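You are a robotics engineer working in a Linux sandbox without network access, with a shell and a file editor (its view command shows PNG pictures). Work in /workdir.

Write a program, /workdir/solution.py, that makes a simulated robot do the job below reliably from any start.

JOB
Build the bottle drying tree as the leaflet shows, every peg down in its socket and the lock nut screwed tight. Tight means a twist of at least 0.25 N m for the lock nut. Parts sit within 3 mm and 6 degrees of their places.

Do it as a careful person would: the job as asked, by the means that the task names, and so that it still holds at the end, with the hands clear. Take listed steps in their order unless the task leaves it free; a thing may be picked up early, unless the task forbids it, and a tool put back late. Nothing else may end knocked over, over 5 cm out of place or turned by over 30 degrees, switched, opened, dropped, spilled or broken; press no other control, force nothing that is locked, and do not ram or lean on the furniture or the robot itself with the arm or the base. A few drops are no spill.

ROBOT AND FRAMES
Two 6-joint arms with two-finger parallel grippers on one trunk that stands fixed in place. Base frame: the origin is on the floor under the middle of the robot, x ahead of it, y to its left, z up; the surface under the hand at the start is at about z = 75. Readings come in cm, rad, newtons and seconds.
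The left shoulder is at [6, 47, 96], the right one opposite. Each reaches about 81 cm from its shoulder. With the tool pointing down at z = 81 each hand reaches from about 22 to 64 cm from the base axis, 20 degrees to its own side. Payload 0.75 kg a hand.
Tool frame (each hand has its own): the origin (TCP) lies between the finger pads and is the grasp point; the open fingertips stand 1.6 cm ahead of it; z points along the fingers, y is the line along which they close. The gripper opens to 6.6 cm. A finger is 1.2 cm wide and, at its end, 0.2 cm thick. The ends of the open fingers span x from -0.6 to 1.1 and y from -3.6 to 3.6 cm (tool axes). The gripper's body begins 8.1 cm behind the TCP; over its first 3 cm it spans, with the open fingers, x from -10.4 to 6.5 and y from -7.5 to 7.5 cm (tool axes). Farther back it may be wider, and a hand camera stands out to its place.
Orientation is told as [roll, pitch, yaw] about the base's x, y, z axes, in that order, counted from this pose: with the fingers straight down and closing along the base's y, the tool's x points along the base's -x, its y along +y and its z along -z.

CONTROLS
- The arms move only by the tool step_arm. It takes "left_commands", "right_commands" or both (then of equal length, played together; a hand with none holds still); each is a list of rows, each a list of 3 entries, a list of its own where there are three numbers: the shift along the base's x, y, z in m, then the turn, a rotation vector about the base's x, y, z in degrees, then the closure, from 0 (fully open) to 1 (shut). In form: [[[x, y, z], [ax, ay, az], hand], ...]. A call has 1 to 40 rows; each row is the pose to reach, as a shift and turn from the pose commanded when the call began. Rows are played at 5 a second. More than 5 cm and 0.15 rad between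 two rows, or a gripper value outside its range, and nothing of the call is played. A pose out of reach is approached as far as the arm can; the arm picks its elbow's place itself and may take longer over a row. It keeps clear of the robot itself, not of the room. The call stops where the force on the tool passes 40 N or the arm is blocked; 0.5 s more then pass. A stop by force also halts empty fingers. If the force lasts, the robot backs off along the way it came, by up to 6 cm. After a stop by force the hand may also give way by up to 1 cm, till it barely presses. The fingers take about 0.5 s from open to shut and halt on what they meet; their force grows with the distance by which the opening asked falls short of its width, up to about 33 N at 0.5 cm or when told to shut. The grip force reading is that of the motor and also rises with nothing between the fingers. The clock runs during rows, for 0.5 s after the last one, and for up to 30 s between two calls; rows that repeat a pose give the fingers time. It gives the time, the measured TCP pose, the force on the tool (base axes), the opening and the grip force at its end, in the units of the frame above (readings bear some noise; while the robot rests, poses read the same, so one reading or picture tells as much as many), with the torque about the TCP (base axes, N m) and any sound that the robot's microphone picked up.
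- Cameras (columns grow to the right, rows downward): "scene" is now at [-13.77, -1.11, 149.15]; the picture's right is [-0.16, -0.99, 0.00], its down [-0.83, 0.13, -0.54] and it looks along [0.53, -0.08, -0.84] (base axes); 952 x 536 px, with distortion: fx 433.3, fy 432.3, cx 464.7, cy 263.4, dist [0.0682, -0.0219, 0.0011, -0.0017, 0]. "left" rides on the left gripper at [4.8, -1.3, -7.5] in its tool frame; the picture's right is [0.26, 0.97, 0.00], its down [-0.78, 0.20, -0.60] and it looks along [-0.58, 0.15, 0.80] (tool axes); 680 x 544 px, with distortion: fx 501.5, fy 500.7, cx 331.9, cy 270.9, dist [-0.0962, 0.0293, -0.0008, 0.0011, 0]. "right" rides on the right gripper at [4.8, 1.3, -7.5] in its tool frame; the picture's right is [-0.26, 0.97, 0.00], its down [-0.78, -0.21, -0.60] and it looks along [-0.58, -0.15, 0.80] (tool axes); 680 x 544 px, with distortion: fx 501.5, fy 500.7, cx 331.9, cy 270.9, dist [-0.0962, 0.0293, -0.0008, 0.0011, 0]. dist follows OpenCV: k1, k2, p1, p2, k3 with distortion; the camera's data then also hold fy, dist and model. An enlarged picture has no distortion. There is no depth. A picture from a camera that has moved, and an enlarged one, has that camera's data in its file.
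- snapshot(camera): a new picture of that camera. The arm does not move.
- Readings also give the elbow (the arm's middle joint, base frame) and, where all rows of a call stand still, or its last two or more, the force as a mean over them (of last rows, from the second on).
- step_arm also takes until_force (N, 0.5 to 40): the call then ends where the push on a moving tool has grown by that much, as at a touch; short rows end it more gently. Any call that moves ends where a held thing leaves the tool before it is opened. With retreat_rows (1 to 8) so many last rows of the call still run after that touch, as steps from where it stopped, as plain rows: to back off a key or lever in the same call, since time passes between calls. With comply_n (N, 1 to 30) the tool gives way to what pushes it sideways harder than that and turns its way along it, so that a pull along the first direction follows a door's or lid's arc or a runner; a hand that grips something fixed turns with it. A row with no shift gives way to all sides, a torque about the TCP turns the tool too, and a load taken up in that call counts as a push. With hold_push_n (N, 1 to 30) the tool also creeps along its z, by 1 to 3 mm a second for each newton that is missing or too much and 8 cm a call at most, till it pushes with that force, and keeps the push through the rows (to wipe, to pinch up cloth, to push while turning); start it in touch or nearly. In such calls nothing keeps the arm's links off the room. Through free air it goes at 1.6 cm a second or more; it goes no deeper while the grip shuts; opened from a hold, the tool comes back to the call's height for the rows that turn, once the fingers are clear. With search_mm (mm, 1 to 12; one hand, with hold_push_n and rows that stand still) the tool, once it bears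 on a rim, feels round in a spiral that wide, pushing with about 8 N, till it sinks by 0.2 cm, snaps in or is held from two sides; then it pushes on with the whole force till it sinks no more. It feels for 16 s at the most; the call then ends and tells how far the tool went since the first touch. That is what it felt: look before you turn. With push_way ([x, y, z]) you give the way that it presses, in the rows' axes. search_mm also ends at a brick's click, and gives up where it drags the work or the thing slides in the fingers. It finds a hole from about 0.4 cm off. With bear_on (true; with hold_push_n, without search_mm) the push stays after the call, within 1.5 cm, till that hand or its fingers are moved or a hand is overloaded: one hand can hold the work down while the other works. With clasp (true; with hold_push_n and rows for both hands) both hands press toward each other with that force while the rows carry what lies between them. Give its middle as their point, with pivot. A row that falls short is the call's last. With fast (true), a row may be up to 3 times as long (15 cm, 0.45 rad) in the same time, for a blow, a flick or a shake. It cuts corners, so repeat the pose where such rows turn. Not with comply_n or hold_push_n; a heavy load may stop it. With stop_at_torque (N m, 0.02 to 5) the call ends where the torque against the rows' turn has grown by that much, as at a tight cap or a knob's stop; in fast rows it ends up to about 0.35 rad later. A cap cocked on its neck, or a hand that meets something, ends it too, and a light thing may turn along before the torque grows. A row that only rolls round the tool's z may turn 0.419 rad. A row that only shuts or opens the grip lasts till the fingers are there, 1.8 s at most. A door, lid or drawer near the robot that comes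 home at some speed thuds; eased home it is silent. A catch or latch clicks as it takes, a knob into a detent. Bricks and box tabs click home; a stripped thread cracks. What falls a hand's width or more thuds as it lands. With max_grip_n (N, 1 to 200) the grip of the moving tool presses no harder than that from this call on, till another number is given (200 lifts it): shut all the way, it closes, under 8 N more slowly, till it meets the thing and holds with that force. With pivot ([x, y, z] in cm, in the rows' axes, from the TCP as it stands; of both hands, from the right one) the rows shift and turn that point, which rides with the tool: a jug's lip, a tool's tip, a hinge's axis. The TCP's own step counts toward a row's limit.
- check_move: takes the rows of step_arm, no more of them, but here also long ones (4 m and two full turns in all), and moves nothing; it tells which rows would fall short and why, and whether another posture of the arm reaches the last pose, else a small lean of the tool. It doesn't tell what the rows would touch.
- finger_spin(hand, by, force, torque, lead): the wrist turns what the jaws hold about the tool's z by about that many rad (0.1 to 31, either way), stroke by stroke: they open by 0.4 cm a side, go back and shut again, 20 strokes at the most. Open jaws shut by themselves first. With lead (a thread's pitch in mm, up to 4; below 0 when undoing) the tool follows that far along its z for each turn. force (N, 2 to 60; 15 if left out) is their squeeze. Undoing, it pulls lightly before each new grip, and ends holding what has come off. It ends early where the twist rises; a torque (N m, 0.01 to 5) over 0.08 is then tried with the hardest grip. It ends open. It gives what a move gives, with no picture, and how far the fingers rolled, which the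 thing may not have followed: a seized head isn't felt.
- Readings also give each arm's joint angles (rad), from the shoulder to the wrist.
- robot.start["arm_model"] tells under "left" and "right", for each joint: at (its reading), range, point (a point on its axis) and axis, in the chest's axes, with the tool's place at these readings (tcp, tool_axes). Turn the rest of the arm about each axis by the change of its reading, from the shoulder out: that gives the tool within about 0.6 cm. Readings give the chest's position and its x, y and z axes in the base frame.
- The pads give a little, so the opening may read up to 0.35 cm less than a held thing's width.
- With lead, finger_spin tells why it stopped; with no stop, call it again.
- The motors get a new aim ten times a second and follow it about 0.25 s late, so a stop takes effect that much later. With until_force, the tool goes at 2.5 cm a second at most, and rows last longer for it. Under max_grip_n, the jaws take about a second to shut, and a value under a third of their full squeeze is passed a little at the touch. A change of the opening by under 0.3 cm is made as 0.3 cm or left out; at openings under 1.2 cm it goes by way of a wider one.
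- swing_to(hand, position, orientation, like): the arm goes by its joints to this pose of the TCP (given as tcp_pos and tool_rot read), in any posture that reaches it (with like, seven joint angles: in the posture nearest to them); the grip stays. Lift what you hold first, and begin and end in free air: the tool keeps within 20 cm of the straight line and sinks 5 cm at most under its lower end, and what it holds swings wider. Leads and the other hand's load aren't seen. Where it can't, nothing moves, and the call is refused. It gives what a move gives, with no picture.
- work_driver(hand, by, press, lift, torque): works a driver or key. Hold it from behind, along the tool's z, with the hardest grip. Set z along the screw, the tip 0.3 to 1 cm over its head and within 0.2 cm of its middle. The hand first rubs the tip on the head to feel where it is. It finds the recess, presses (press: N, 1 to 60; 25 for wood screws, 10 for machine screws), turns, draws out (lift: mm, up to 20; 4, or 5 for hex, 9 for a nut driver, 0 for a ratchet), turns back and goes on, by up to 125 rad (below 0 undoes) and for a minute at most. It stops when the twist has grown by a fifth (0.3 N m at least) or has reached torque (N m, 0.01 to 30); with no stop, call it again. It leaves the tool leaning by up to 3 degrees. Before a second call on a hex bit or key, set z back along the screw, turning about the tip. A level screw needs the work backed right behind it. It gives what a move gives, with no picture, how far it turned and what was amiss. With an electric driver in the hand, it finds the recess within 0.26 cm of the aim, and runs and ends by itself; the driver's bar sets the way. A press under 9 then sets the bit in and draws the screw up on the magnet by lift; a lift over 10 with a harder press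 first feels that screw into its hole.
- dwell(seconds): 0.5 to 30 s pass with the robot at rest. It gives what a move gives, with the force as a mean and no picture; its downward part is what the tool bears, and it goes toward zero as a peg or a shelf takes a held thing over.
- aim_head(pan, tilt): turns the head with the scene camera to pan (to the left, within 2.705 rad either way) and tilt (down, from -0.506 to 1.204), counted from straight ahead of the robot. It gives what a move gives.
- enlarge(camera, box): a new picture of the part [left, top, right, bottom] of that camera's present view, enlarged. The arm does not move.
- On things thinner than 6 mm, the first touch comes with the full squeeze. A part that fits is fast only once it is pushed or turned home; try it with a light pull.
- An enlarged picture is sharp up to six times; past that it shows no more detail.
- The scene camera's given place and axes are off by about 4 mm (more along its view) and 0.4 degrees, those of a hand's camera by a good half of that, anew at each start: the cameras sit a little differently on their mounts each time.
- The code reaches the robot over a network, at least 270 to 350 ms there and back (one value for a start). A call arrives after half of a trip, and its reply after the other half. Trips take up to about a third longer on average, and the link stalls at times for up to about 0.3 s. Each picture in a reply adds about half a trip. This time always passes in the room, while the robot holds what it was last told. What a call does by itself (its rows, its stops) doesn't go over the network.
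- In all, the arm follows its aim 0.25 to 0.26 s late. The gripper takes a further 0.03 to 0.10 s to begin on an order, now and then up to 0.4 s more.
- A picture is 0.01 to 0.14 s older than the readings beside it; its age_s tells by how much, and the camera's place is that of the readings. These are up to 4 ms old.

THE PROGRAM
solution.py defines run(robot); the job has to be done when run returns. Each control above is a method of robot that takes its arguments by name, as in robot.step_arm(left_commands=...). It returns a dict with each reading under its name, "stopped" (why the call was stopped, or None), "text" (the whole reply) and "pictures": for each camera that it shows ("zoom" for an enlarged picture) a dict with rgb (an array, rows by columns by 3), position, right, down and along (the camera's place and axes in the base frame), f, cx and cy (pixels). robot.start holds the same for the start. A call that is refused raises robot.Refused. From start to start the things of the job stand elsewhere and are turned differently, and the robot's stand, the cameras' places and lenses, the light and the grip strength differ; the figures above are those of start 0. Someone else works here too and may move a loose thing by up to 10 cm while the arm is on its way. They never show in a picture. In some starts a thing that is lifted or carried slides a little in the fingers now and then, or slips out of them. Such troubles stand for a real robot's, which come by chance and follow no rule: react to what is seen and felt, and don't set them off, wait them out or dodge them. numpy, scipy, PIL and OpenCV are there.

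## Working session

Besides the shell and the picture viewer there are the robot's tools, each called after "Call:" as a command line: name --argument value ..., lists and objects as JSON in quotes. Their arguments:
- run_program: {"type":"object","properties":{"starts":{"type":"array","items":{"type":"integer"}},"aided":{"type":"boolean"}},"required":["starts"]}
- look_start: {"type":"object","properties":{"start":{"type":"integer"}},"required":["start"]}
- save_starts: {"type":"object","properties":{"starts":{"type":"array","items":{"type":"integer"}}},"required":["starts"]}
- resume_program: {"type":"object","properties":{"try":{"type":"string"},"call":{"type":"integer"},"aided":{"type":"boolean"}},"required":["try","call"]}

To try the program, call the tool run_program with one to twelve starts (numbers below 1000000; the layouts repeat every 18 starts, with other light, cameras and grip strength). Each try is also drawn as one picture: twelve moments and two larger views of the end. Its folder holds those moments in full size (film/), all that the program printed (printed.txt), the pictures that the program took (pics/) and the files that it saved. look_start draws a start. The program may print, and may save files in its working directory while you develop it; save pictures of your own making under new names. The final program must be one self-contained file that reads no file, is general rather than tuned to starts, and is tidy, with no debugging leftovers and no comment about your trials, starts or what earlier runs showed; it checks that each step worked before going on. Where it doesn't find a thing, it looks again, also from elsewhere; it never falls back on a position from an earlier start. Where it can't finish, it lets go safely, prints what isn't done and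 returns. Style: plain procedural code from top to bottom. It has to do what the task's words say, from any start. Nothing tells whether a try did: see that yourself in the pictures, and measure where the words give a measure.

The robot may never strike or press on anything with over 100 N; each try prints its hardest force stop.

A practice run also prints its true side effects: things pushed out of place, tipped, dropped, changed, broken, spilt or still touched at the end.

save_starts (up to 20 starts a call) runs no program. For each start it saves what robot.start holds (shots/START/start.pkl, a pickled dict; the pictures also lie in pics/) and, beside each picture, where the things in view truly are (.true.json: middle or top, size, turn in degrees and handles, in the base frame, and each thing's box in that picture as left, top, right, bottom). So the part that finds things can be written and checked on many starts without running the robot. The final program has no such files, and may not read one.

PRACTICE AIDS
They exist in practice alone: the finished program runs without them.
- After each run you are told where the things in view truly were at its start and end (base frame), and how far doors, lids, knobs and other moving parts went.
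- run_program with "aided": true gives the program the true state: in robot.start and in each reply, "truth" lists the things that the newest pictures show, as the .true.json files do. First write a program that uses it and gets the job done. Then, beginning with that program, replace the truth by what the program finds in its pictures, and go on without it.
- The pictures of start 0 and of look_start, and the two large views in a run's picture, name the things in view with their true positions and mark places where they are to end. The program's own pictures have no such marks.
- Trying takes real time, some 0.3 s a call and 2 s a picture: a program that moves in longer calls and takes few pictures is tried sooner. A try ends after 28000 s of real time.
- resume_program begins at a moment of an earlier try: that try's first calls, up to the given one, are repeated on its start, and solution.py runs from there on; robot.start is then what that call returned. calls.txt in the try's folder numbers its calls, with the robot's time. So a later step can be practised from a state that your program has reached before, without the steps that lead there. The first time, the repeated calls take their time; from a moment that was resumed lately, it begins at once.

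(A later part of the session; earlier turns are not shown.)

```bash
cd /workdir && sed -n 1041,1500p solution.py
```

```text
def play(job, arm, aims, **options):
    """Plays joint aims as rows, with more rows between those that lie too far apart."""
    hand = arm["hand"]
    rows = [row for start, end in zip([arm["aim"], *aims], aims) for row in rows_between(hand, start, end)]
    for batch in np.array_split(rows, (len(rows) - 1) // 40 + 1):
        twists = [twist_to(forward(hand, arm["aim"]), forward(hand, aim)) for aim in batch]
        commands = [[(twist[:3] / 100).tolist(), (twist[3:] / DEG).tolist(), arm["closure"]] for twist in twists]
        reply = take_in(job, job["robot"].step_arm(**{hand + "_commands": commands}, **options))
        arm["aim"] = batch[-1]
        if reply["stopped"]:
            arm["stops"] += 1
            for each in job["arms"].values():
                each.update(aim=each["read"].copy(), aim_known=False)
            raise Trouble(f"the {hand} arm was stopped: {reply['stopped']}")


def glide(job, arm, path, free=True):
    """Follows joint angles, one set a row, leading each joint by its friction. In free air it learns that lead."""
    aims, last, moving = [], joints_of(job, arm), np.zeros(6, bool)
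    for joints in path:
        going = np.abs(joints - last) > 0.0012
        arm["ways"] = np.where(going, np.sign(joints - last), arm["ways"])
        last, moving = np.where(going, joints, last), moving | going
        aims.append(np.where(moving, aim_for(job, arm, joints, arm["ways"]), arm["aim"]))
    play(job, arm, aims + aims[-1:])
    if free and arm["aim_known"]:
        miss = np.clip(path[-1] - joints_of(job, arm), -0.01, 0.01) * moving
        arm["lag"] += 0.7 * miss * [arm["ways"] > 0, arm["ways"] < 0]


def line(job, arm, goal, pace):
    """The joint angles along a straight way to a pose, pace cm a row."""
    start = pose_of(job, arm)
    twist = twist_to(start, goal)
    count = int(max(norm(twist[:3]), 25 * norm(twist[3:])) / pace) + 1
    return [backward(arm["hand"], nudge(start, twist * (i + 1) / count)) for i in range(count)]


def go(job, arm, goal, pace=0.6, free=True):
    glide(job, arm, line(job, arm, goal, pace), free)


def bear(job, arm, poses, forces, point):
    """Follows tool poses, one a row, while a point of the tool exerts a force (N, along the base's axes)."""
    path = [backward(arm["hand"], pose) for pose in poses]
    forces = np.broadcast_to(forces, (len(path), 3))
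    path = [joints + give(arm["hand"], joints, force, point) for joints, force in zip(path, forces)]
    glide(job, arm, path, free=False)


def settle(job, arm, goal, within, point, tries=3):
    """Corrects the arm till a point of the tool is that near to where the goal has it."""
    for _ in range(tries):
        pose = pose_of(job, arm)
        if max(norm(place(pose, point) - place(goal, point)), 8 * norm(twist_to(pose, goal)[3:])) < within:
            return
        go(job, arm, goal, 1.0)


def set_grip(job, arm, width, **options):
    arm["closure"] = float(np.clip(1 - width / OPENING, 0, 1))
    play(job, arm, [arm["aim"]] * 2, **options)


# ---------------------------------------------------------------- planning

PAD = np.array([0, 0, 0.7])
ARM_RADIUS = 4.0


def other_arm(job, arm):
    return job["arms"]["left" if arm["hand"] == "right" else "right"]


def arm_points(hand, joints):
    """The middles of the balls of ARM_RADIUS that cover a hand and its forearm."""
    pose, _, points = links(hand, joints)
    knobs = [(0, y, -8.5) for y in (-5, 0, 5)] + [(-9, 0, -11.5), (3.5, 0, -8), (0, 0, -3), (-1, 0, -14)]
    return np.vstack([place(pose, knobs), np.linspace(points[2], points[3], 7)])


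def gap_between(job, arm, joints):
    """The gap between the two arms, with this one at these joint angles."""
    other = other_arm(job, arm)
    distances = cdist(arm_points(arm["hand"], joints), arm_points(other["hand"], joints_of(job, other)))
    return distances.min() - 2 * ARM_RADIUS


def surroundings(job, arm, but=()):
    """What this arm has to keep off, and what it carries (in its tool frame), as balls."""
    balls, load, tool = [], [np.zeros((0, 4))], inv(pose_of(job, arm))
    other, left_out = other_arm(job, arm), set(map(id, but))
    for thing in job["things"]:
        if rides_on(thing, arm):
            load.append(moved(thing["shape"], tool @ pose_of(job, thing))["balls"][::3])
        elif id(thing) not in left_out:
            balls.append(moved(thing["shape"], pose_of(job, thing))["balls"])
    if id(other) not in left_out:
        points = arm_points(other["hand"], joints_of(job, other))
        balls.append(np.c_[points, np.full(len(points), ARM_RADIUS)])
    board = pose_of(job, job["board"])
    return {"hand": arm["hand"], "balls": np.vstack(balls), "load": np.vstack(load), "board": board}


def floor_under(room, points):
    """The height of what lies under points: the board, the table, unknown things far out, or the robot's stand."""
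    local = np.abs(place(inv(room["board"]), points))
    out = np.maximum(local[:, 0] - SIZE["board_x"], local[:, 1] - SIZE["board_y"])
    unknown = np.clip(1.3 * (local[:, 1] - SIZE["board_y"] - 14), 0, 24)
    floor = room["board"][2, 3] - SIZE["board_h"] * (out > 0.4) + unknown
    return np.where(points[:, 0] < 17, np.maximum(floor, 90), floor)


@functools.cache
def gripper_body(hand, width):
    blocks = gripper_blocks(hand, width)
    return np.vstack(blocks), np.array([hull(block) for block in blocks])


def clearance(room, pose, width, loaded=False):
    """The least gap between the surroundings and the gripper at this pose, its forearm and perhaps its load."""
    corners, solids = gripper_body(room["hand"], round(width, 1))
    corners, balls = place(pose, corners), room["balls"]
    forearm = np.linspace(*links(room["hand"], backward(room["hand"], pose))[2][2:4], 7)
    gaps = [6.0, np.min(corners[:, 2] - floor_under(room, corners)),
            np.min(cdist(forearm, balls[:, :3]) - balls[:, 3]) - 3]
    local = place(inv(pose), balls[:, :3])
    near = np.all(np.abs(local - [-3, 0, -5]) < [14, 13, 21], axis=1)
    if near.any():
        reach = (solids[..., :3] @ local[near].T + solids[..., 3:]).max(1)
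        gaps.append(np.min(reach - balls[near, 3]))
    if loaded and len(room["load"]):
        load = place(pose, room["load"][:, :3])
        gaps.append(np.min(load[:, 2] - room["load"][:, 3] - floor_under(room, load)))
        if near.any():
            gaps.append(np.min(cdist(load, balls[near, :3]) - balls[near, 3] - room["load"][:, 3:]))
    return float(min(gaps))


def ease(hand, pose):
    """How far, in rad, the arm at this pose is from the nearest of its limits."""
    joints, wrist = backward(hand, pose), to_wrist(hand, pose)
    short = min(UPPER + FORE - norm(wrist), norm(wrist[:2]) - 14, 0)
    return float(min(np.min(joints - LOWEST), np.min(HIGHEST - joints))) + short / 10


def merit(room, pose, width, needed=0.25, easy_reach=55.5):
    """Rates a pose by its reach and clearance: 0 where both are ample, below -10 where it can't be taken.

    The more the arm is stretched, the more of its joints' friction is read as a force on the tool."""
    reach = ease(room["hand"], pose)
    if reach < 0:
        return -20 + 10 * reach
    gap = clearance(room, pose, width) - needed
    strain = 0.15 * max(0, norm(to_wrist(room["hand"], pose)) - easy_reach) ** 2
    return -20 + gap if gap < 0 else -2 * np.exp(-reach / 0.12) - 2 * np.exp(-gap / 0.4) - strain


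def arc(start, goal, first, last, count):
    """Joint angles from start to goal, easing in and out, with the shoulder drawn up on the way."""
    t = np.linspace(0, 1, count + 1)[1:, None]
    lift = 3 * t * (1 - t) * ((1 - t) * first + t * last)
    return start + (3 - 2 * t) * t * t * (goal - start) - lift * np.eye(6)[1]


def way_out(room, pose, width):
    """Joint angles along the shortest straight way from a tight place into the open."""
    least, back = clearance(room, pose, width, True), -pose[:3, 2]
    home = unit((shoulder(room["hand"]) - pose[:3, 3]) * [1, 1, 0])
    ways = [(min(least, 3), [pose])]
    for way in (back, Z, home, back + Z, back + home, Z + home):
        poses, gap = [pose], least
        while gap < 3 and len(poses) < 10:
            poses = poses + [frame(1.3 * unit(way)) @ poses[-1]]
            gap = clearance(room, poses[-1], width, True)
            if gap < least - 0.15 or ease(room["hand"], poses[-1]) < -0.05:
                break
            ways.append((min(gap, 3) - 0.03 * len(poses), poses))
    return [backward(room["hand"], step) for step in max(ways, key=lambda way: way[0])[1]]


def route(room, begin, goal, width):
    """Joint angles along the lowest clear arc, leaving and entering tight places straight; None if there is none."""
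    hand = room["hand"]
    leave, enter = (way_out(room, pose, width) for pose in (begin, goal))
    start, end = leave[-1], enter[-1]
    wanted = min(2.5, *(clearance(room, forward(hand, joints), width, True) - 0.1 for joints in (start, end)))
    best, chosen = min(wanted, 0.6), None
    for lifts in sorted(itertools.product((0, 0.12, 0.3, 0.55, 0.9), repeat=2), key=sum):
        poses = [forward(hand, joints) for joints in (start, *arc(start, end, *lifts, 10))]
        steps = [twist_to(a, b) for a, b in zip(poses, poses[1:])]
        count = int(10 * max(max(norm(step[:3]) / 3.6, norm(step[3:]) / 0.12) for step in steps)) + 3
        path = arc(start, end, *lifts, 2 * count)
        gap = min(clearance(room, forward(hand, joints), width, True) for joints in path)
        if gap >= best and path[:, 1].min() > LOWEST[1]:
            best, chosen = gap, [*leave[1:], *path[1::2], *enter[::-1]]
            if gap >= wanted:
                break
    return chosen


def rest_pose(hand):
    return frame([28, -56 * SIDE[hand], 108], tool_axes(-0.4 * SIDE[hand], 0))


def clear_way(room, begin, goal, width):
    """A route, by a detour if need be; None if there is none."""
    detours = [frame(18 * Z) @ begin], [rest_pose(room["hand"])], [frame(10 * Z) @ begin, frame(10 * Z) @ goal]
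    for stops in ([], *detours):
        if all(ease(room["hand"], stop) > 0 for stop in stops):
            legs = [route(room, a, b, width) for a, b in zip([begin, *stops], [*stops, goal])]
            if all(legs):
                return sum(legs, [])
    return None


def travel(job, arm, goal, may_ask=True):
    """Takes the tool to a pose by a clear way; if need be, the other arm makes room first."""
    check(ease(arm["hand"], goal) > -0.1, f"a pose is out of the {arm['hand']} arm's reach")
    other, path = other_arm(job, arm), clear_way(surroundings(job, arm), pose_of(job, arm), goal, arm["width"])
    if may_ask and (path is None or min(gap_between(job, arm, joints) for joints in path) < 1.5):
        travel(job, other, rest_pose(other["hand"]), False)
        return travel(job, arm, goal, False)
    check(path is not None, f"there is no clear way for the {arm['hand']} arm")
    glide(job, arm, path)
    arm["stops"] = 0


# ---------------------------------------------------------------- looking

def observe(job, names, needed, around=None, radius=7.0, enough=0.58, sure=0.5):
    """Takes a picture with each camera and fits all parts to them; the scene camera enlarges round a point.

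    Tells whether the pictures agree with the belief, and show the needed things."""
    views = [look(job, name, around if name == "scene" else None, radius) for name in names]
    parts = [thing for thing in job["things"] if is_part(thing)]
    apart = {id(part) for part in parts if "hand" in part["parent"]}
    apart |= {id(part) for part in needed if not part["placed"] and part is not job["base"]}
    groups = [[part for part in parts if id(part) not in apart], *[[part] for part in parts if id(part) in apart]]
    result = None
    for wanted in (0.74, 0.68, enough):
        result = fit(job, views, groups, result and result["mean"])
        all_shown = all(part["match"] > sure for part in needed)
        if all_shown and agreement(parts) > max(wanted, enough) and result["surprise"] < 80:
            adopt(job, result)
            return True
    return False


def gaze(job, arm, point, azimuth, tilt, distance):
    """The tool pose that puts a point into the open part of the hand camera's view."""
    axes = tool_axes(azimuth, tilt)
    lens = job["cameras"][arm["hand"]]["anchor"][:3, 3]
    return frame(point - axes @ (lens + distance * unit([-0.5, -0.1 * SIDE[arm["hand"]], 0.86])), axes)


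def is_at(job, arm, pose):
    return norm(twist_to(pose_of(job, arm), pose)) < 2


def watch(job, arm, point, distance=26, slant=30):
    """Sets a hand where its camera has the point in view, at about that tilt of the tool in degrees."""
    room, toward, goals = surroundings(job, arm), heading(point - shoulder(arm["hand"])), []
    for tilt, turn, extra in itertools.product(range(-10, 46, 10), (-25, 0, 25), (0, 6)):
        pose = gaze(job, arm, point, toward + turn * DEG, tilt * DEG, distance + extra)
        rating = merit(room, pose, OPENING, 2.5) - abs(turn) / 100 - abs(tilt - slant) / 100 - extra / 10
        goals.append((rating + 0.4 * is_at(job, arm, pose), len(goals), pose))
    rating, _, pose = max(goals)
    if rating > -10 and not is_at(job, arm, pose):
        travel(job, arm, pose, False)
    if arm["closure"] and held_by(job, arm) is None:
        set_grip(job, arm, OPENING)


def held_by(job, arm):
    return next((thing for thing in job["things"] if thing["parent"] is arm), None)


def rest(job):
    """Takes both hands aside; there an arm that has been stopped gets a known aim again."""
    for hand, arm in job["arms"].items():
        if not is_at(job, arm, rest_pose(hand)):
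            travel(job, arm, rest_pose(hand))
        if not arm["aim_known"]:
            swing(job, arm, backward(hand, rest_pose(hand)))


def hunt(job, with_hands=True):
    """Looks for all lost things: over the whole board, then closer, then with the hands' cameras."""
    board = pose_of(job, job["board"])
    find_lost(job, [look(job, "scene", place(board, [-7, y, z]), 23) for y, z in ((-27, 3), (0, 6), (25, 3))], 0.6)
    if missing(job):
        points = [place(board, [x, y, 2]) for x in (-19, 0) for y in (-34, -12, 12, 34)]
        find_lost(job, [look(job, "scene", point, 13) for point in points], 0.55)
    for y, x in itertools.product((-26, -8, 8, 26), (-17, 0)):
        if missing(job) and with_hands:
            arm = job["arms"]["left" if y > 0 else "right"]
            rest(job)
            watch(job, arm, place(board, [x, y, 0]), 34, -10)
            find_lost(job, [look(job, arm["hand"])], 0.55)


def survey(job):
    """Clears the view and finds the board with the things on it."""
    for hand, arm in job["arms"].items():
        swing(job, arm, backward(hand, rest_pose(hand)))
    for pan, tilt in ((-0.1, 0.8), (0.1, 0.7), (-0.3, 0.7), (0, 0.95)):
        aim_head(job, pan, tilt)
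        find_at_patches(job, [job["overview"]], [job["base"]], 0.4)
        if not job["base"]["lost"]:
            find_board(job)
            hunt(job, False)
            break
    check(not job["base"]["lost"], "the base is not found")


def calibrate(job, arm):
    """Learns the arm's joint errors from three views of the base in different postures."""
    point = pose_of(job, job["base"])[:3, 3] + 9 * Z
    toward, views = heading(point - shoulder(arm["hand"])), 0
    for turn, tilt in ((0, 15), (-28, 25), (28, 25), (0, 35), (-14, 10), (14, 10)):
        goal = gaze(job, arm, point, toward + turn * DEG, tilt * DEG, 36)
        if views < 3 and merit(surroundings(job, arm), goal, OPENING, 3) > -10:
            travel(job, arm, goal)
            loosen(job, job["base"], doubt(0, [0, 0, 3]))
            views += observe(job, [arm["hand"]], [job["base"]], enough=0.66)
    travel(job, arm, rest_pose(arm["hand"]))
    check(views >= 2, f"the {arm['hand']} camera does not find the base")
    arm["calibrated"] = True


# ---------------------------------------------------------------- taking and letting go

WIDTH = {"ring": 3.7, "red": 4.0, "green": 4.0, "long": 1.2, "short": 1.2, "nut": 4.5, "base": 0.95}
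FULL_GRIP = 200


def grip_at(height, azimuth, tilt):
    """The tool's pose in a part's frame, with the pads on the part's axis."""
    return frame(height * Z, tool_axes(azimuth, tilt)) @ frame(-PAD)


def grip_of(job, arm, part):
    return inv(pose_of(job, part)) @ pose_of(job, arm)


def origin_in_tool(job, arm, part):
    return inv(grip_of(job, arm, part))[:3, 3]


def grips(arm, part):
    return abs(arm["width"] + 0.15 - WIDTH[part["kind"]]) < 0.45


def height_over(job, part, mouth):
    return place(inv(mouth), pose_of(job, part)[:3, 3])[2]


def jostle(job, thing, shift=0.2, turn=2.0):
    """Allows for the thing, or what it rides on, having been shifted and turned a little on the board."""
    while thing["parent"] is not job["board"]:
        thing = thing["parent"]
    loosen(job, thing, doubt([shift, shift, 0.01], [0.05, 0.05, turn]))


def is_single(job, thing):
    """Whether the thing is a part that rests by itself on the board."""
    return is_part(thing) and thing["parent"] is job["board"] and thing is not job["base"]


def seek(job, arm, thing):
    """Gives up the belief in a thing's place; a single part is looked for with the hand's camera."""
    single = is_single(job, thing)
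    if single:
        watch(job, arm, pose_of(job, thing)[:3, 3], 28, 0)
    mislay(job, thing)
    if single:
        find_at_patches(job, [look(job, arm["hand"])], [thing], 0.6)


def approach(job, arm, thing, grip, opening, cameras):
    """Looks at the thing from close by and brings the open fingers round it."""
    set_grip(job, arm, opening)
    travel(job, arm, pose_of(job, thing) @ grip @ frame(-5.5 * Z))
    jostle(job, thing)
    seen = observe(job, cameras, [thing], sure=0.55)
    if not seen:
        jostle(job, thing, 0.5, 4)
        loosen(job, thing, doubt(0.4, 5) * is_single(job, thing))
        seen = observe(job, cameras, [thing], sure=0.65 if is_single(job, thing) else 0.55)
    if not seen:
        seek(job, arm, thing)
        raise Trouble(f"the {NAME[thing['kind']]} is not where it was")
    for back, within in ((2.5, 0.2), (0, 0.12)):
        goal = pose_of(job, thing) @ grip @ frame(-back * Z)
        go(job, arm, goal)
        settle(job, arm, goal, within, PAD)


def shut_on(job, arm, part):
    """Shuts the fingers, which centre the part between them; it then rides on the hand."""
    set_grip(job, arm, 0)
    check(grips(arm, part), f"the fingers have missed the {NAME[part['kind']]}")
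    pads, tool = grip_of(job, arm, part) @ frame(PAD), pose_of(job, arm)
    axis, point = pads[2, :3], place(inv(pads), pads[2, 3] * Z)
    centring = frame(point * [1, 0, 1], turn_onto(axis, axis * [1, 0, 1])) @ frame(-point)
    attach(job, part, arm, tool @ frame(PAD) @ centring @ inv(pads), doubt([0.15, 0.04, 0.15], [1.5, 3, 1.5], pads))
    loosen(job, part, doubt(0, [0, 0, 4]))


def choose(job, kind, plans, opening):
    """Of plans (rating, arm, part, grip), the best one to which the arm has a clear way."""
    for rating, arm, part, grip in sorted(plans, key=lambda plan: -plan[0]):
        room, goal = surroundings(job, arm, [other_arm(job, arm)]), pose_of(job, part) @ grip @ frame(-5.5 * Z)
        if rating > -20 and clear_way(room, pose_of(job, arm), goal, opening):
            return arm, part, grip, opening
    raise Trouble(f"no {NAME[kind]} is found within reach")


def pick(job, arm, part, grip, opening):
    approach(job, arm, part, grip, opening, [arm["hand"]])
    part["haunts"] = [haunt(job, part["parent"], pose_of(job, part))]
    shut_on(job, arm, part)
    part["taken at"] = pose_of(job, arm)
    go(job, arm, frame(3.5 * Z) @ part["taken at"], free=False)
    check(grips(arm, part), f"the {NAME[part['kind']]} has slipped out of the fingers")


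def put_back(job, arm):
    """Sets a held part down where it was taken."""
    part = held_by(job, arm)
    travel(job, arm, frame(3.5 * Z) @ part["taken at"])
    go(job, arm, frame(0.1 * Z) @ part["taken at"], 0.3, free=False)
    set_grip(job, arm, min(WIDTH[part["kind"]] + 2, OPENING))
    set_lost(job, part, True)
    go(job, arm, pose_of(job, arm) @ frame(-5 * Z))


def look_at_held(job, arm, part, cameras=("left", "right")):
    """Finds how the part sits in the fingers, in which it may have slid."""
    check(grips(arm, part), f"the {NAME[part['kind']]} has slipped out of the fingers")
    for slack in (1, 5):
        loosen(job, part, slack ** 2 * doubt([0.1, 0.02, 0.1], [0.5, 2, 0.5], grip_of(job, arm, part) @ frame(PAD)))
        if observe(job, cameras, [part], pose_of(job, part)[:3, 3]):
            return
    raise Trouble(f"the {NAME[part['kind']]} is not seen at its place")


def hover(job, arm, part, pose):
    goal = pose @ grip_of(job, arm, part)
    go(job, arm, goal, 0.4)
    settle(job, arm, goal, 0.1, origin_in_tool(job, arm, part))


def press(job, arm, part, poses, forces):
    """Leads the held part through poses, pressing it down with these forces."""
    grip = grip_of(job, arm, part)
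    bear(job, arm, [pose @ grip for pose in poses], -np.outer(forces, Z), origin_in_tool(job, arm, part))
```

```bash
cd /workdir && sed -n 1501,1830p solution.py
```

```text
# ---------------------------------------------------------------- rings and hubs

GRIP_HEIGHT = {"ring": 1.4, "red": 3.7, "green": 3.7}
THICKNESS = {"ring": SIZE["ring_h"], "red": SIZE["hub_h"], "green": SIZE["hub_h"]}


def stack_top(job):
    return SIZE["collar_h"] + sum(THICKNESS.get(thing["kind"], 0) for thing in job["all"] if thing["placed"])


def on_post(job, height, yaw=0.0):
    return pose_of(job, job["base"]) @ frame(height * Z, rot(Z * yaw))


def way_down(job, room, kind, grip):
    """The best of a part's four turns on the post: a rating, the turn, and how low the hand can guide the part."""
    ways, toward = [], heading(on_post(job, 0)[:3, 3] - shoulder(room["hand"]))
    for yaw in np.arange(4) * 90 * DEG:
        low, rating = SIZE["stud_h"] + 1.2, 0.0
        for height in np.linspace(low, stack_top(job) + 0.15, 14):
            tool = on_post(job, height, yaw) @ grip
            reach = ease(room["hand"], tool)
            if reach < 0.02 or clearance(room, tool, WIDTH[kind] + 1.2) < 0.45:
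                break
            low, rating = height, min(rating, -2 * np.exp(-reach / 0.12))
        fall, askew = low - stack_top(job), abs(wrap(heading(tool[:3, 2]) - toward))
        ways.append((rating - 0.2 * fall - 0.5 * max(0, fall - 4) - askew - 20 * (low > SIZE["post_h"] - 2), yaw, low))
    return max(ways)


def crowding(job, room, part, tools):
    """By how much the open hand comes too near to the tree, or to the other single parts, which tip easily."""
    balls = []
    for thing in job["things"]:
        if is_part(thing) and thing is not part:
            margin = 1.5 * thing["placed"] + 0.85 * is_single(job, thing)
            balls.append(moved(thing["shape"], pose_of(job, thing))["balls"] + [0, 0, 0, margin])
    return max(0, 0.25 - min(clearance(dict(room, balls=np.vstack(balls)), tool, OPENING) for tool in tools))


def plan_sleeve(job, arm, kind):
    """Chooses a part of the kind and the grip on it."""
    room, plans = surroundings(job, arm), []
    azimuths = np.arange(45 if kind == "red" else 0, 360, 10 if kind == "ring" else 90)
    for azimuth, tilt in itertools.product(azimuths * DEG, np.arange(25, 61, 5) * DEG):
        grip, down = grip_at(GRIP_HEIGHT[kind], azimuth, tilt), None
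        for part in job["things"]:
            if part["kind"] == kind and not part["placed"]:
                tools = [pose_of(job, part) @ grip @ frame(-back * Z) for back in (0, 2.5, 5.5)]
                rating = min(merit(room, tool, OPENING) for tool in tools)
                if rating > -10:
                    down = down or way_down(job, room, kind, grip)
                    rating += down[0] - abs(tilt - 0.7) - 5 * crowding(job, room, part, tools)
                    plans.append((rating, arm, part, grip))
    return choose(job, kind, plans, OPENING)


def show_ring(job, arm, ring):
    """Holds the ring so that the head's camera looks through its square hole, to learn its turn in the fingers."""
    room, grip, eye, goals = surroundings(job, arm), grip_of(job, arm, ring), job["overview"]["pose"][:3, 3], []
    hole = place(inv(grip), square(SIZE["hole"], SIZE["ring_h"]))
    for x, y, yaw, aside in itertools.product((30, 36), (-26, -18), np.arange(0, 360, 15) * DEG, (0.35, 0.45, 0.55)):
        point = np.array([x, y, BOARD_TOP + 19])
        tool = frame(point, turn_onto(Z, unit(eye - point) * (1 - aside) + Z * aside) @ rot(Z * yaw)) @ grip
        if not hidden(hole, place(inv(tool), eye), gripper_body(arm["hand"], WIDTH["ring"])[1][2:]).any():
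            rolls = np.abs(backward(arm["hand"], tool)[[3, 5]]).sum()
            goals.append((merit(room, tool, WIDTH["ring"], 3) - 0.3 * rolls - aside, len(goals), tool))
    if goals and max(goals)[0] > -10:
        travel(job, arm, max(goals)[2])
        look_at_held(job, arm, ring, ["right", "scene"])


def slip_on(job, arm, part, yaw):
    """Presses the part over the post's bevel, in a light grip in which it can shift to fit; tells whether it is on."""
    crown = on_post(job, SIZE["post_h"], yaw)
    hover(job, arm, part, frame(0.7 * Z) @ crown)
    press(job, arm, part, [frame(height * Z) @ crown for height in (0.3, 0.1, 0)], (0, 0, 2))
    set_grip(job, arm, 0, max_grip_n=7)
    press(job, arm, part, [crown] * 8, range(3, 11))
    set_grip(job, arm, 0, max_grip_n=FULL_GRIP)
    height = height_over(job, part, crown)
    if height < -0.4:
        press(job, arm, part, [frame((height - depth) * Z) @ crown for depth in (0, 0.3, 0.6, 0.9)], [5] * 4)
    return height_over(job, part, crown) < min(height - 0.5, -0.9)


def put_sleeve(job, kind):
    arm, base = job["arms"]["right"], job["base"]
    watch(job, other_arm(job, arm), on_post(job, SIZE["stud_h"])[:3, 3])
    if held_by(job, arm) is None:
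        pick(job, *plan_sleeve(job, arm, kind))
    part = held_by(job, arm)
    if kind == "ring":
        show_ring(job, arm, part)
    rating, yaw, low = way_down(job, surroundings(job, arm), kind, grip_of(job, arm, part))
    part["haunts"].append(haunt(job, base, on_post(job, stack_top(job), yaw), True))
    for _ in range(2 if rating > -20 else 0):
        travel(job, arm, on_post(job, SIZE["stud_h"] + 1.2, yaw) @ grip_of(job, arm, part))
        watch(job, other_arm(job, arm), on_post(job, SIZE["stud_h"])[:3, 3])
        jostle(job, base, 0.1, 1)
        look_at_held(job, arm, part)
        if slip_on(job, arm, part, yaw):
            return lower_sleeve(job, arm, part, yaw, low)
        go(job, arm, on_post(job, SIZE["stud_h"] + 1.2, yaw) @ grip_of(job, arm, part), free=False)
    put_back(job, arm)
    raise Trouble(f"the {NAME[kind]} does not go over the post")


def lower_sleeve(job, arm, part, yaw, low):
    """Guides the part down the post as far as the hand can go, lets go and looks whether it is on the stack."""
    try:
        if low < height_over(job, part, on_post(job, 0)):
            go(job, arm, on_post(job, low, yaw) @ grip_of(job, arm, part), free=False)
    finally:
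        set_grip(job, arm, WIDTH[part["kind"]] + 1.2)
        part["haunts"].append(haunt(job, job["base"], on_post(job, height_over(job, part, on_post(job, 0)), yaw)))
        attach(job, part, job["base"], on_post(job, stack_top(job), yaw), doubt([0.03, 0.03, 0.1], [0.3, 0.3, 1.5]))
        go(job, arm, pose_of(job, arm) @ frame(-6 * Z))
        watch(job, arm, pose_of(job, part)[:3, 3])
        jostle(job, part, 0.3, 3)
        part["placed"] = observe(job, ["right", "left", "scene"], [part], pose_of(job, part)[:3, 3], 12)
        set_lost(job, part, not part["placed"])
    check(part["placed"], f"the {NAME[part['kind']]} is not down on the stack")


# ---------------------------------------------------------------- turning the base
# The base is too heavy for the grip on its stud to turn it at rest, but turns easily while it is swayed.

STUD_OPENING, STUD_GRIP = 2.6, 21.95
SWAY, SWAY_TURN, SWAY_PUSH, SWAY_LIFT, SWAY_DRIFT = 1.25, 11 * DEG, 4, 6, 0.6
WORKPLACE = np.array([47, -9, BOARD_TOP])


def top_hub(job):
    hubs = [thing for thing in job["all"] if thing["placed"] and thing["kind"] in ("red", "green")]
    return max(hubs, key=lambda hub: pose_of(job, hub)[2, 3])


def turned(job, yaw):
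    """The motion of all that turns with the base."""
    return on_post(job, 0, yaw) @ inv(on_post(job, 0))


def plan_turn(job, arm, turn):
    """As much of the turn as the hand can make at a go, and its pose on the stud; None if that is little."""
    tree, plans = [other_arm(job, arm), *group_of(job, job["base"])], []
    among_pegs = surroundings(job, arm, [thing for thing in tree if thing.get("kind") not in PEG_LENGTH])
    beside, foot = surroundings(job, arm, tree), on_post(job, 0)[:3, 3]
    for part in np.sign(turn) * np.arange(min(abs(turn), 110 * DEG), 14 * DEG, -10 * DEG):
        for tilt, aside in itertools.product(np.arange(25, 61, 5) * DEG, np.arange(-20, 21, 10) * DEG):
            azimuth = heading(foot - shoulder(arm["hand"])) + aside - part / 2
            tool = frame(foot) @ grip_at(STUD_GRIP + 0.9 * np.cos(tilt) + 0.6 * np.sin(tilt), azimuth, tilt)
            stages = [(among_pegs, 0), (among_pegs, part / 3), (beside, part / 2 - aside), (beside, part)]
            rating = min(merit(room, turned(job, yaw) @ tool @ frame(-back * Z), STUD_OPENING, 0.4, 53.5)
                         for room, yaw in stages for back in (0, 5.5))
            plans.append((rating - 0.5 * abs(tilt - 0.8) - 0.5 * abs(aside), len(plans), part, tool))
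        if max(plans)[0] > -1.2:
            return max(plans)[2:]
    return max(plans)[2:] if plans and max(plans)[0] > -10 else None


def plan_shift(job, arm):
    """A short shift toward where both arms reach the base well, keeping it on the board and off the other things."""
    room = surroundings(job, arm, [other_arm(job, arm), job["board"], *group_of(job, job["base"])])
    shifts = np.vstack([circle(0 * Z, Z, radius, 16) for radius in (0, 0.8, 1.6, 2.4)])
    feet = on_post(job, 0)[:3, 3] + shifts
    gaps = np.min(cdist(feet, room["balls"][:, :3]) - room["balls"][:, 3], axis=1) - SIZE["tray_r"]
    overhang = SIZE["tray_r"] - board_margin(job, feet)
    costs = np.linalg.norm(feet - WORKPLACE, axis=1) + 3 * (2.5 - gaps).clip(0) + 3 * (overhang + 0.5).clip(0)
    return shifts[np.argmin(costs)]


def swing_round(job, arm, turn, shift):
    """Swings the hand round the stud, bearing some of the base's weight and swaying it from side to side."""
    phases = np.arange(10 * round(abs(turn) / SWAY_TURN) + 11) * np.pi / 5
    swell = np.clip(np.minimum(phases, phases[-1] - phases) / np.pi, 0, 1)
    shares = np.cumsum(np.cos(phases - 0.3) ** 2 * (swell > 0.9))
    side, tool = unit(np.cross(Z, on_post(job, 0)[:3, 3] - shoulder(arm["hand"]))), pose_of(job, arm)
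    poses = [frame(sway * side + share * (shift - SWAY_DRIFT * side)) @ turned(job, share * turn) @ tool
             for sway, share in zip(SWAY * swell * np.sin(phases), shares / shares[-1])]
    bear(job, arm, poses, swell[:, None] * (np.outer(SWAY_PUSH * np.sign(np.cos(phases)), side) + SWAY_LIFT * Z), PAD)


def find_turn(job, start, turn):
    """Looks by how much of the angle the base has turned from about this pose."""
    base, view = job["base"], look(job, "left")
    yaws = np.linspace(0, turn, int(abs(turn) / (7 * DEG)) + 2)
    ways = [(start @ spin(Z * yaw), doubt([0.7, 0.7, 0.02], [0.1, 0.1, 3])) for yaw in yaws]
    fix(job, [view], base, job["board"], *best_of(job, view, base, job["board"], ways)[1:])
    seen = observe(job, ["right", "scene"], [base, top_hub(job)], on_post(job, 10)[:3, 3], 16)
    check(seen, "the base is not seen after its turn")


def turn_base(job, arm, turn, tool):
    base = job["base"]
    watch(job, other_arm(job, arm), on_post(job, stack_top(job) - 2)[:3, 3], 36)
    approach(job, arm, base, inv(on_post(job, 0)) @ tool, STUD_OPENING, ["right", "left"])
    try:
        set_grip(job, arm, 0)
        check(grips(arm, base), "the fingers have missed the stud")
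        before = place(pose_of(job, arm), PAD)
        swing_round(job, arm, turn, plan_shift(job, arm))
        shift = (place(pose_of(job, arm), PAD) - before) * [1, 1, 0]
    finally:
        set_grip(job, arm, STUD_OPENING)
        go(job, arm, pose_of(job, arm) @ frame(-5.5 * Z), free=False)
    find_turn(job, frame(shift) @ on_post(job, 0), turn)


# ---------------------------------------------------------------- pegs

PEG_DEPTH, PEG_DROOP, PEG_OPENING, PEG_ASIDE = 2.3, 2.3 * DEG, 3.0, 33 * DEG


def in_socket(job, hub, index, height, yaw=0.0):
    """A peg's pose with its end this far out of the socket's mouth."""
    return pose_of(job, hub) @ socket_pose(hub["kind"], index) @ frame(height * Z, rot(Z * yaw))


def seated(job, hub, index, yaw):
    """A peg's pose once it is let go at the bottom of its socket."""
    return in_socket(job, hub, index, -PEG_DEPTH) @ spin(Y * PEG_DROOP) @ spin(Z * yaw)


def bearing(job, hub, index):
    """By how much a socket faces past the left shoulder, anticlockwise."""
    ahead = heading(in_socket(job, hub, index, 0)[:3, 2]) - heading(shoulder("left") - on_post(job, 0)[:3, 3])
    return (ahead + PEG_ASIDE) % (2 * np.pi) - PEG_ASIDE


def present_socket(job, hub):
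    """Turns the base clockwise till a free socket faces the left arm; gives that socket."""
    arm, filled = job["arms"]["right"], [peg["socket"] for peg in job["all"] if peg["parent"] is hub and peg["placed"]]
    for _ in range(8):
        ahead, index = min((bearing(job, hub, index), index) for index in range(4) if index not in filled)
        plan = plan_turn(job, arm, -1.25 * ahead) if ahead > PEG_ASIDE else None
        if plan is None:
            return index
        turn_base(job, arm, *plan)
    raise Trouble("the base does not turn")


def way_in(job, room, hub, index, grip):
    """The best turn of a peg in this grip about its own axis for going into the socket: a rating and the turn."""
    ways = []
    for yaw in np.arange(0, 360, 15) * DEG:
        tools = [in_socket(job, hub, index, height, yaw) @ grip for height in (-PEG_DEPTH, 2.5)]
        ways.append((min(merit(room, tool, PEG_OPENING) for tool in tools) - 0.5 * abs(tools[0][2, 1]), yaw))
    return max(ways)


def peg_grips(job, arm, peg):
    """Grips on a peg, each with its rating and its like on the peg's top: its height there and its tilt.

    A peg that stands is taken from above, one that lies with the fingertips and toward either end."""
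    pose, length, grips = pose_of(job, peg), PEG_LENGTH[peg["kind"]], []
    if not is_single(job, peg):
        ahead = heading(pose[:3, 3] - shoulder(arm["hand"])) - heading(pose[:3, 0])
        return [(-3 * tilt - 0.3 * abs(turn), grip_at(length - 1.2, ahead + turn, tilt), length - 1.2, tilt)
                for tilt in np.arange(0, 31, 5) * DEG for turn in np.arange(-40, 41, 20) * DEG]
    for end, height in itertools.product((np.eye(4), end_for_end(peg)), np.linspace(length - 1.5, length / 2 + 0.3, 4)):
        for tilt, back in itertools.product(np.arange(40, 91, 10) * DEG, (0.4, 0.6, 0.8)):
            grip = end @ grip_at(height, heading(-(pose @ end)[2]), tilt) @ frame(-back * Z)
            grips.append((10 - 5 * back - tilt, grip, height, tilt))
    return grips


def end_for_end(peg):
    return frame(PEG_LENGTH[peg["kind"]] * Z, rot(X * np.pi))


def plan_peg(job, arm, kind, hub, index):
    """Chooses a peg and the grip on it; one that has fallen comes first."""
    room, plans = surroundings(job, arm, [other_arm(job, arm)]), []
    entry = functools.cache(lambda height, tilt: way_in(job, room, hub, index, grip_at(height, 0, tilt))[0])
    for peg in job["things"]:
        if peg["kind"] == kind and not peg["placed"]:
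            for rating, grip, height, tilt in peg_grips(job, arm, peg):
                tools = [pose_of(job, peg) @ grip @ frame(-back * Z) for back in (0, 5.5)]
                access = min(merit(room, tool, PEG_OPENING, 0.05 if is_single(job, peg) else 0.25) for tool in tools)
                if access > -20 and entry(height, tilt) > -20:
                    plans.append((rating + access + entry(height, tilt), arm, peg, grip))
    arm, peg, grip, opening = choose(job, kind, plans, PEG_OPENING)
    if place(grip, PAD)[2] < PEG_LENGTH[kind] / 2:
        attach(job, peg, job["board"], pose_of(job, peg) @ end_for_end(peg), doubt(0.2, [2, 2, 0.01]))
        grip = inv(end_for_end(peg)) @ grip
    return arm, peg, grip, opening


def put_peg(job, kind):
    arm, hub = job["arms"]["left"], top_hub(job)
    index = present_socket(job, hub)
    watch(job, other_arm(job, arm), in_socket(job, hub, index, 2)[:3, 3], 30)
    if held_by(job, arm) is None:
        pick(job, *plan_peg(job, arm, kind, hub, index))
    peg = held_by(job, arm)
    peg["socket"] = index
    _, yaw = way_in(job, surroundings(job, arm, [other_arm(job, arm)]), hub, index, grip_of(job, arm, peg))
    travel(job, arm, in_socket(job, hub, index, 2.0, yaw) @ grip_of(job, arm, peg))
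    watch(job, other_arm(job, arm), in_socket(job, hub, index, 2)[:3, 3], 30)
    for _ in range(3):
        for height in (1.0, 0.4):
            look_at_held(job, arm, peg)
            hover(job, arm, peg, in_socket(job, hub, index, height, yaw))
        go(job, arm, in_socket(job, hub, index, -1.2, yaw) @ grip_of(job, arm, peg), 0.35, free=False)
        jostle(job, hub, 0.1, 1)
        look_at_held(job, arm, peg)
        end = place(inv(in_socket(job, hub, index, 0)), pose_of(job, peg)[:3, 3])
        if norm(end[:2]) < 0.6 and end[2] < -0.65:
            return seat_peg(job, arm, peg, hub, yaw)
        go(job, arm, in_socket(job, hub, index, 2.0, yaw) @ grip_of(job, arm, peg), free=False)
        jostle(job, hub, 0.3, 3)
    raise Trouble("the peg does not go into its socket")


def seat_peg(job, arm, peg, hub, yaw):
    """Pushes the peg to the bottom of its socket, lets go and looks whether it is down."""
    index, grip = peg["socket"], grip_of(job, arm, peg)
    peg["haunts"].append(haunt(job, hub, seated(job, hub, index, yaw), True))
    for attempt in range(3):
        if attempt:
            approach(job, arm, peg, grip, PEG_OPENING, ["left", "right"])
            shut_on(job, arm, peg)
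        bottom = in_socket(job, hub, index, -PEG_DEPTH - 0.15 - 0.4 * attempt, yaw)
        go(job, arm, bottom @ grip_of(job, arm, peg), 0.25, free=False)
        set_grip(job, arm, PEG_OPENING)
        attach(job, peg, hub, seated(job, hub, index, yaw), doubt([0.03, 0.03, 0.5], [1.2, 1.2, 0.01]))
        go(job, arm, pose_of(job, arm) @ frame(-4 * Z))
```

```bash
cd /workdir && sed -n 1831,2104p solution.py
```

```text
        jostle(job, hub)
        if not observe(job, ["left", "right"], [peg]):
            set_lost(job, peg, True)
            raise Trouble("the peg is not seen in its socket")
        if height_over(job, peg, in_socket(job, hub, index, -PEG_DEPTH)) < 0.25:
            peg["placed"] = True
            return
    raise Trouble("the peg does not go down in its socket")


# ---------------------------------------------------------------- the lock nut
# The hand swings round the stud, so that its fingers turn the nut about the stud's axis.

NUT_GRIP, NUT_OPENING, NUT_TWIST = 2.35, 5.7, 0.25
NUT_TAKEN = SIZE["stud_h"] - 0.22


def nut_tool(job, height, azimuth, tilt):
    """The tool's pose on the nut at this height on the stud; the azimuth counts from the robot's x."""
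    return frame(on_post(job, height)[:3, 3]) @ grip_at(NUT_GRIP, azimuth, tilt)


def stroke_range(job, room, height, tilt):
    """The azimuths between which the hand can swing round the stud, first the one from which it tightens."""
    ends = [heading(on_post(job, 0)[:3, 3] - shoulder(room["hand"]))] * 2
    for side, step in enumerate((5 * DEG, -5 * DEG)):
        for _ in range(12):
            tool = nut_tool(job, height, ends[side] + step, tilt)
            reach = min(ease(room["hand"], pose) for pose in (tool, frame(2 * Z) @ tool, tool @ frame(-5 * Z)))
            if reach < 0.1 or clearance(room, tool, NUT_OPENING) < 0.4:
                break
            ends[side] += step
    return ends


def plan_nut(job, nut):
    """Chooses the arm and the grip with which the nut is set on the stud and given its first turn."""
    plans = []
    for arm, tilt in itertools.product(job["arms"].values(), np.arange(10, 61, 5) * DEG):
        room, pose = surroundings(job, arm), pose_of(job, nut)
        first, last = stroke_range(job, room, SIZE["stud_h"] - 0.3, tilt)
        for azimuth in np.arange(0, 360, 15) * DEG:
            grip = grip_at(NUT_GRIP, azimuth, tilt)
            tools = [pose @ grip @ frame(-back * Z) for back in (0, 5.5)]
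            rating = min(merit(room, tool, OPENING) for tool in tools)
            if rating > -10 and first - last > 0.5:
                rating += 2 * (first - last) - abs(tilt - 0.7) - 5 * crowding(job, room, nut, tools)
                plans.append((rating, arm, nut, grip))
    return choose(job, "nut", plans, OPENING)


def nut_height(job):
    return height_over(job, job["nut"], on_post(job, 0))


def on_stud(job, nut, depth):
    """Whether the nut sits square on the stud, and at least that far down from its tip."""
    pose = inv(on_post(job, SIZE["stud_h"])) @ pose_of(job, nut)
    return norm(pose[:2, 3]) < 0.2 and pose[2, 3] < -depth and angle(pose[:3, 2], Z) < 5 * DEG


def holds_on(job, arm, nut):
    """Tries with a light pull whether the nut has taken on the thread."""
    before, height = pose_of(job, arm), nut_height(job)
    go(job, arm, frame(1.1 * Z) @ before, 0.2, free=False)
    jostle(job, job["base"])
    look_at_held(job, arm, nut)
    if nut_height(job) > height + 0.3:
        return False
    go(job, arm, before, 0.2, free=False)
    return True


def start_nut(job, arm, nut, yaws):
    """Presses the nut onto the stud and turns it through these yaws; tells whether it has taken."""
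    tip = SIZE["stud_h"]
    press(job, arm, nut, [on_post(job, tip, yaws[0])] * 6, range(1, 7))
    press(job, arm, nut, [on_post(job, tip - 0.1, yaw) for yaw in yaws], [4] * len(yaws))
    jostle(job, job["base"])
    look_at_held(job, arm, nut)
    if not on_stud(job, nut, 0.12):
        return holds_on(job, arm, nut)
    press(job, arm, nut, [on_post(job, nut_height(job), yaws[-1])] * 2, [0, 0])
    return True


def leave_on_stud(job, arm, nut):
    set_grip(job, arm, NUT_OPENING)
    attach(job, nut, job["base"], on_post(job, NUT_TAKEN), doubt([0.05, 0.05, 0.2], [2, 2, 0.1]))
    go(job, arm, pose_of(job, arm) @ frame(-5 * Z))


def put_nut(job):
    """Sets the nut on its thread. If that goes wrong it is let go, since it may have taken all the same."""
    nut, tip = job["nut"], SIZE["stud_h"]
    check(not nut["lost"], "the lock nut is not found")
    if "hand" not in nut["parent"]:
        rest(job)
        pick(job, *plan_nut(job, nut))
    arm = nut["parent"]
    grip = grip_of(job, arm, nut)
    first, last = stroke_range(job, surroundings(job, arm), tip - 0.3, angle(grip[:3, 2], -Z))
    yaws = np.linspace(first, last, 26) - heading(-grip[:3, 0]) - heading(on_post(job, 0)[:3, 0])
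    nut["haunts"].append(haunt(job, job["base"], on_post(job, NUT_TAKEN), True))
    for _ in range(3):
        travel(job, arm, on_post(job, tip + 1.5, yaws[0]) @ grip_of(job, arm, nut))
        watch(job, other_arm(job, arm), on_post(job, tip)[:3, 3], 30)
        for height in (0.5, 0.3):
            look_at_held(job, arm, nut)
            hover(job, arm, nut, on_post(job, tip + height, yaws[0]))
        try:
            nut["placed"] = start_nut(job, arm, nut, yaws)
        except Trouble:
            leave_on_stud(job, arm, nut)
            set_lost(job, nut, True)
            raise
        if nut["placed"]:
            return leave_on_stud(job, arm, nut)
        go(job, arm, on_post(job, tip + 1.5, yaws[-1]) @ grip_of(job, arm, nut), free=False)
    raise Trouble("the lock nut does not take on its thread")


def plan_strokes(job):
    """The arm, the tilt and the azimuths of the longest stroke that can be made on the nut all the way down."""
    plans = []
    for arm, tilt in itertools.product(job["arms"].values(), np.arange(10, 66, 5) * DEG):
        room = surroundings(job, arm, [job["nut"]])
        firsts, lasts = zip(*[stroke_range(job, room, height, tilt) for height in (stack_top(job), SIZE["stud_h"])])
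        first, last = min(firsts), max(lasts)
        plans.append((first - last - 0.5 * abs(tilt - 0.7), len(plans), arm, tilt, np.linspace(first, last, 33)))
    check(max(plans)[0] > 0, "the lock nut is out of reach")
    return max(plans)[2:]


def begin_stroke(job, arm, tilt, azimuths):
    """Swings the open fingers back, looks at the nut and sets them round it; gives the stroke's poses."""
    nut, now = job["nut"], heading(pose_of(job, arm)[:3, 2])
    back = np.linspace(now, azimuths[0], int(abs(azimuths[0] - now) / (8 * DEG)) + 2)
    glide(job, arm, [backward(arm["hand"], nut_tool(job, nut_height(job), azimuth, tilt)) for azimuth in back])
    loosen(job, nut, doubt([0.02, 0.02, 0.1], [0.5, 0.5, 0.1]))
    jostle(job, nut, 0.2, 4)
    check(observe(job, ["left", "right"], [nut]) and on_stud(job, nut, 0), "the lock nut is not seen on the stud")
    poses = [nut_tool(job, nut_height(job), azimuth, tilt) for azimuth in azimuths]
    settle(job, arm, poses[0], 0.15, PAD, 2)
    return poses[1:]


def grip_nut(job, arm):
    set_grip(job, arm, 0)
    check(grips(arm, job["nut"]), "the fingers have missed the lock nut")


def twists_along(job, arm, poses):
    """Follows the poses a few at a time, and yields the twist that is read after each few."""
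    for few in np.array_split(poses, 8):
        bear(job, arm, few, 0 * Z, PAD)
        yield job["reply"][arm["hand"] + "_moment"][2]


def run_nut_down(job, arm, tilt, azimuths):
    """Turns the nut in whole strokes till it is almost on the stack; gives the poses of the next stroke."""
    for _ in range(45):
        poses = begin_stroke(job, arm, tilt, azimuths)
        if nut_height(job) < stack_top(job) + 0.17:
            return poses
        grip_nut(job, arm)
        bear(job, arm, poses, -2 * Z * (nut_height(job) > SIZE["stud_h"] - 0.45), PAD)
        set_grip(job, arm, NUT_OPENING)
    raise Trouble("the lock nut does not go down")


def tighten_nut(job):
    """Screws the nut down till the twist has stayed well above the arm's own friction for a while."""
    rest(job)
    arm, tilt, azimuths = plan_strokes(job)
    watch(job, other_arm(job, arm), on_post(job, SIZE["stud_h"])[:3, 3], 32)
    set_grip(job, arm, NUT_OPENING)
    travel(job, arm, nut_tool(job, nut_height(job), azimuths[0], tilt) @ frame(-4 * Z))
    go(job, arm, nut_tool(job, nut_height(job), azimuths[0], tilt))
    frictions = list(twists_along(job, arm, run_nut_down(job, arm, tilt, azimuths)))
    twists = [0.0] * 8
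    for _ in range(8):
        poses = begin_stroke(job, arm, tilt, azimuths)
        grip_nut(job, arm)
        for twist, friction in zip(twists_along(job, arm, poses), frictions):
            twists.append(twist - friction)
            job["tight"] = np.mean(twists[-3:]) > 1.4 * NUT_TWIST or np.mean(twists[-8:]) > NUT_TWIST
            if job["tight"]:
                break
        set_grip(job, arm, NUT_OPENING)
        if job["tight"]:
            return go(job, arm, pose_of(job, arm) @ frame(-7 * Z))
    raise Trouble("the lock nut does not get tight")


# ---------------------------------------------------------------- the whole job

ORDER = ["ring", "red", *["long"] * 4, "ring", "green", *["long"] * 4, "ring", "red", *["short"] * 4, "nut"]


def progress(job):
    return sum(thing["placed"] for thing in job["all"])


def free_hands(job):
    """Opens each hand that holds no loose part; a part that has twice stopped the arm is caught on something."""
    for arm in job["arms"].values():
        part = held_by(job, arm)
        if part is not None and (arm["stops"] > 1 or not grips(arm, part)):
            set_lost(job, part, True)
        if arm["closure"] == 1:
            width = 0 if held_by(job, arm) is not None else min(arm["width"] + 1.4, OPENING)
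            set_grip(job, arm, width, max_grip_n=FULL_GRIP)


def regain(job):
    """Clears the view and finds all things that stand on the board anew."""
    free_hands(job)
    rest(job)
    for thing in job["things"]:
        if thing["parent"] is job["board"] and is_needed(job, thing):
            mislay(job, thing)
    hunt(job)


def next_step(job, after_trouble):
    if job["board"]["lost"]:
        survey(job)
    elif after_trouble:
        regain(job)
    check(not job["base"]["lost"], "the base is not found")
    for arm in job["arms"].values():
        if not arm["calibrated"]:
            calibrate(job, arm)
    if missing(job) and progress(job) == 0 and not after_trouble:
        hunt(job)
    kind = ORDER[progress(job)] if progress(job) < len(ORDER) else None
    if kind in THICKNESS:
        put_sleeve(job, kind)
    elif kind in PEG_LENGTH:
        put_peg(job, kind)
    elif kind == "nut":
        put_nut(job)
    else:
        tighten_nut(job)


def leave(job):
    """Sets down what is held and takes the hands away."""
    free_hands(job)
    for arm in job["arms"].values():
        if held_by(job, arm) is not None:
            put_back(job, arm)
    rest(job)


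def run(robot):
    job, troubles, after_trouble = new_job(robot), [], False
    while not job["tight"] and troubles.count(progress(job)) < 5:
        try:
            next_step(job, after_trouble)
            after_trouble = False
        except (Trouble, robot.Refused, np.linalg.LinAlgError) as trouble:
            print(f"Step {progress(job) + 1}: {trouble}.")
            troubles.append(progress(job))
            after_trouble = True
    try:
        leave(job)
    except (Trouble, robot.Refused) as trouble:
        print(f"The hands are not clear: {trouble}.")
    left_out = [NAME[kind] for kind in ORDER[progress(job):]]
    if left_out:
        print("Not fitted: " + ", ".join(left_out) + ".")
    print("The tree is built and its lock nut is tight." if job["tight"] else "The lock nut is not tight.")
```

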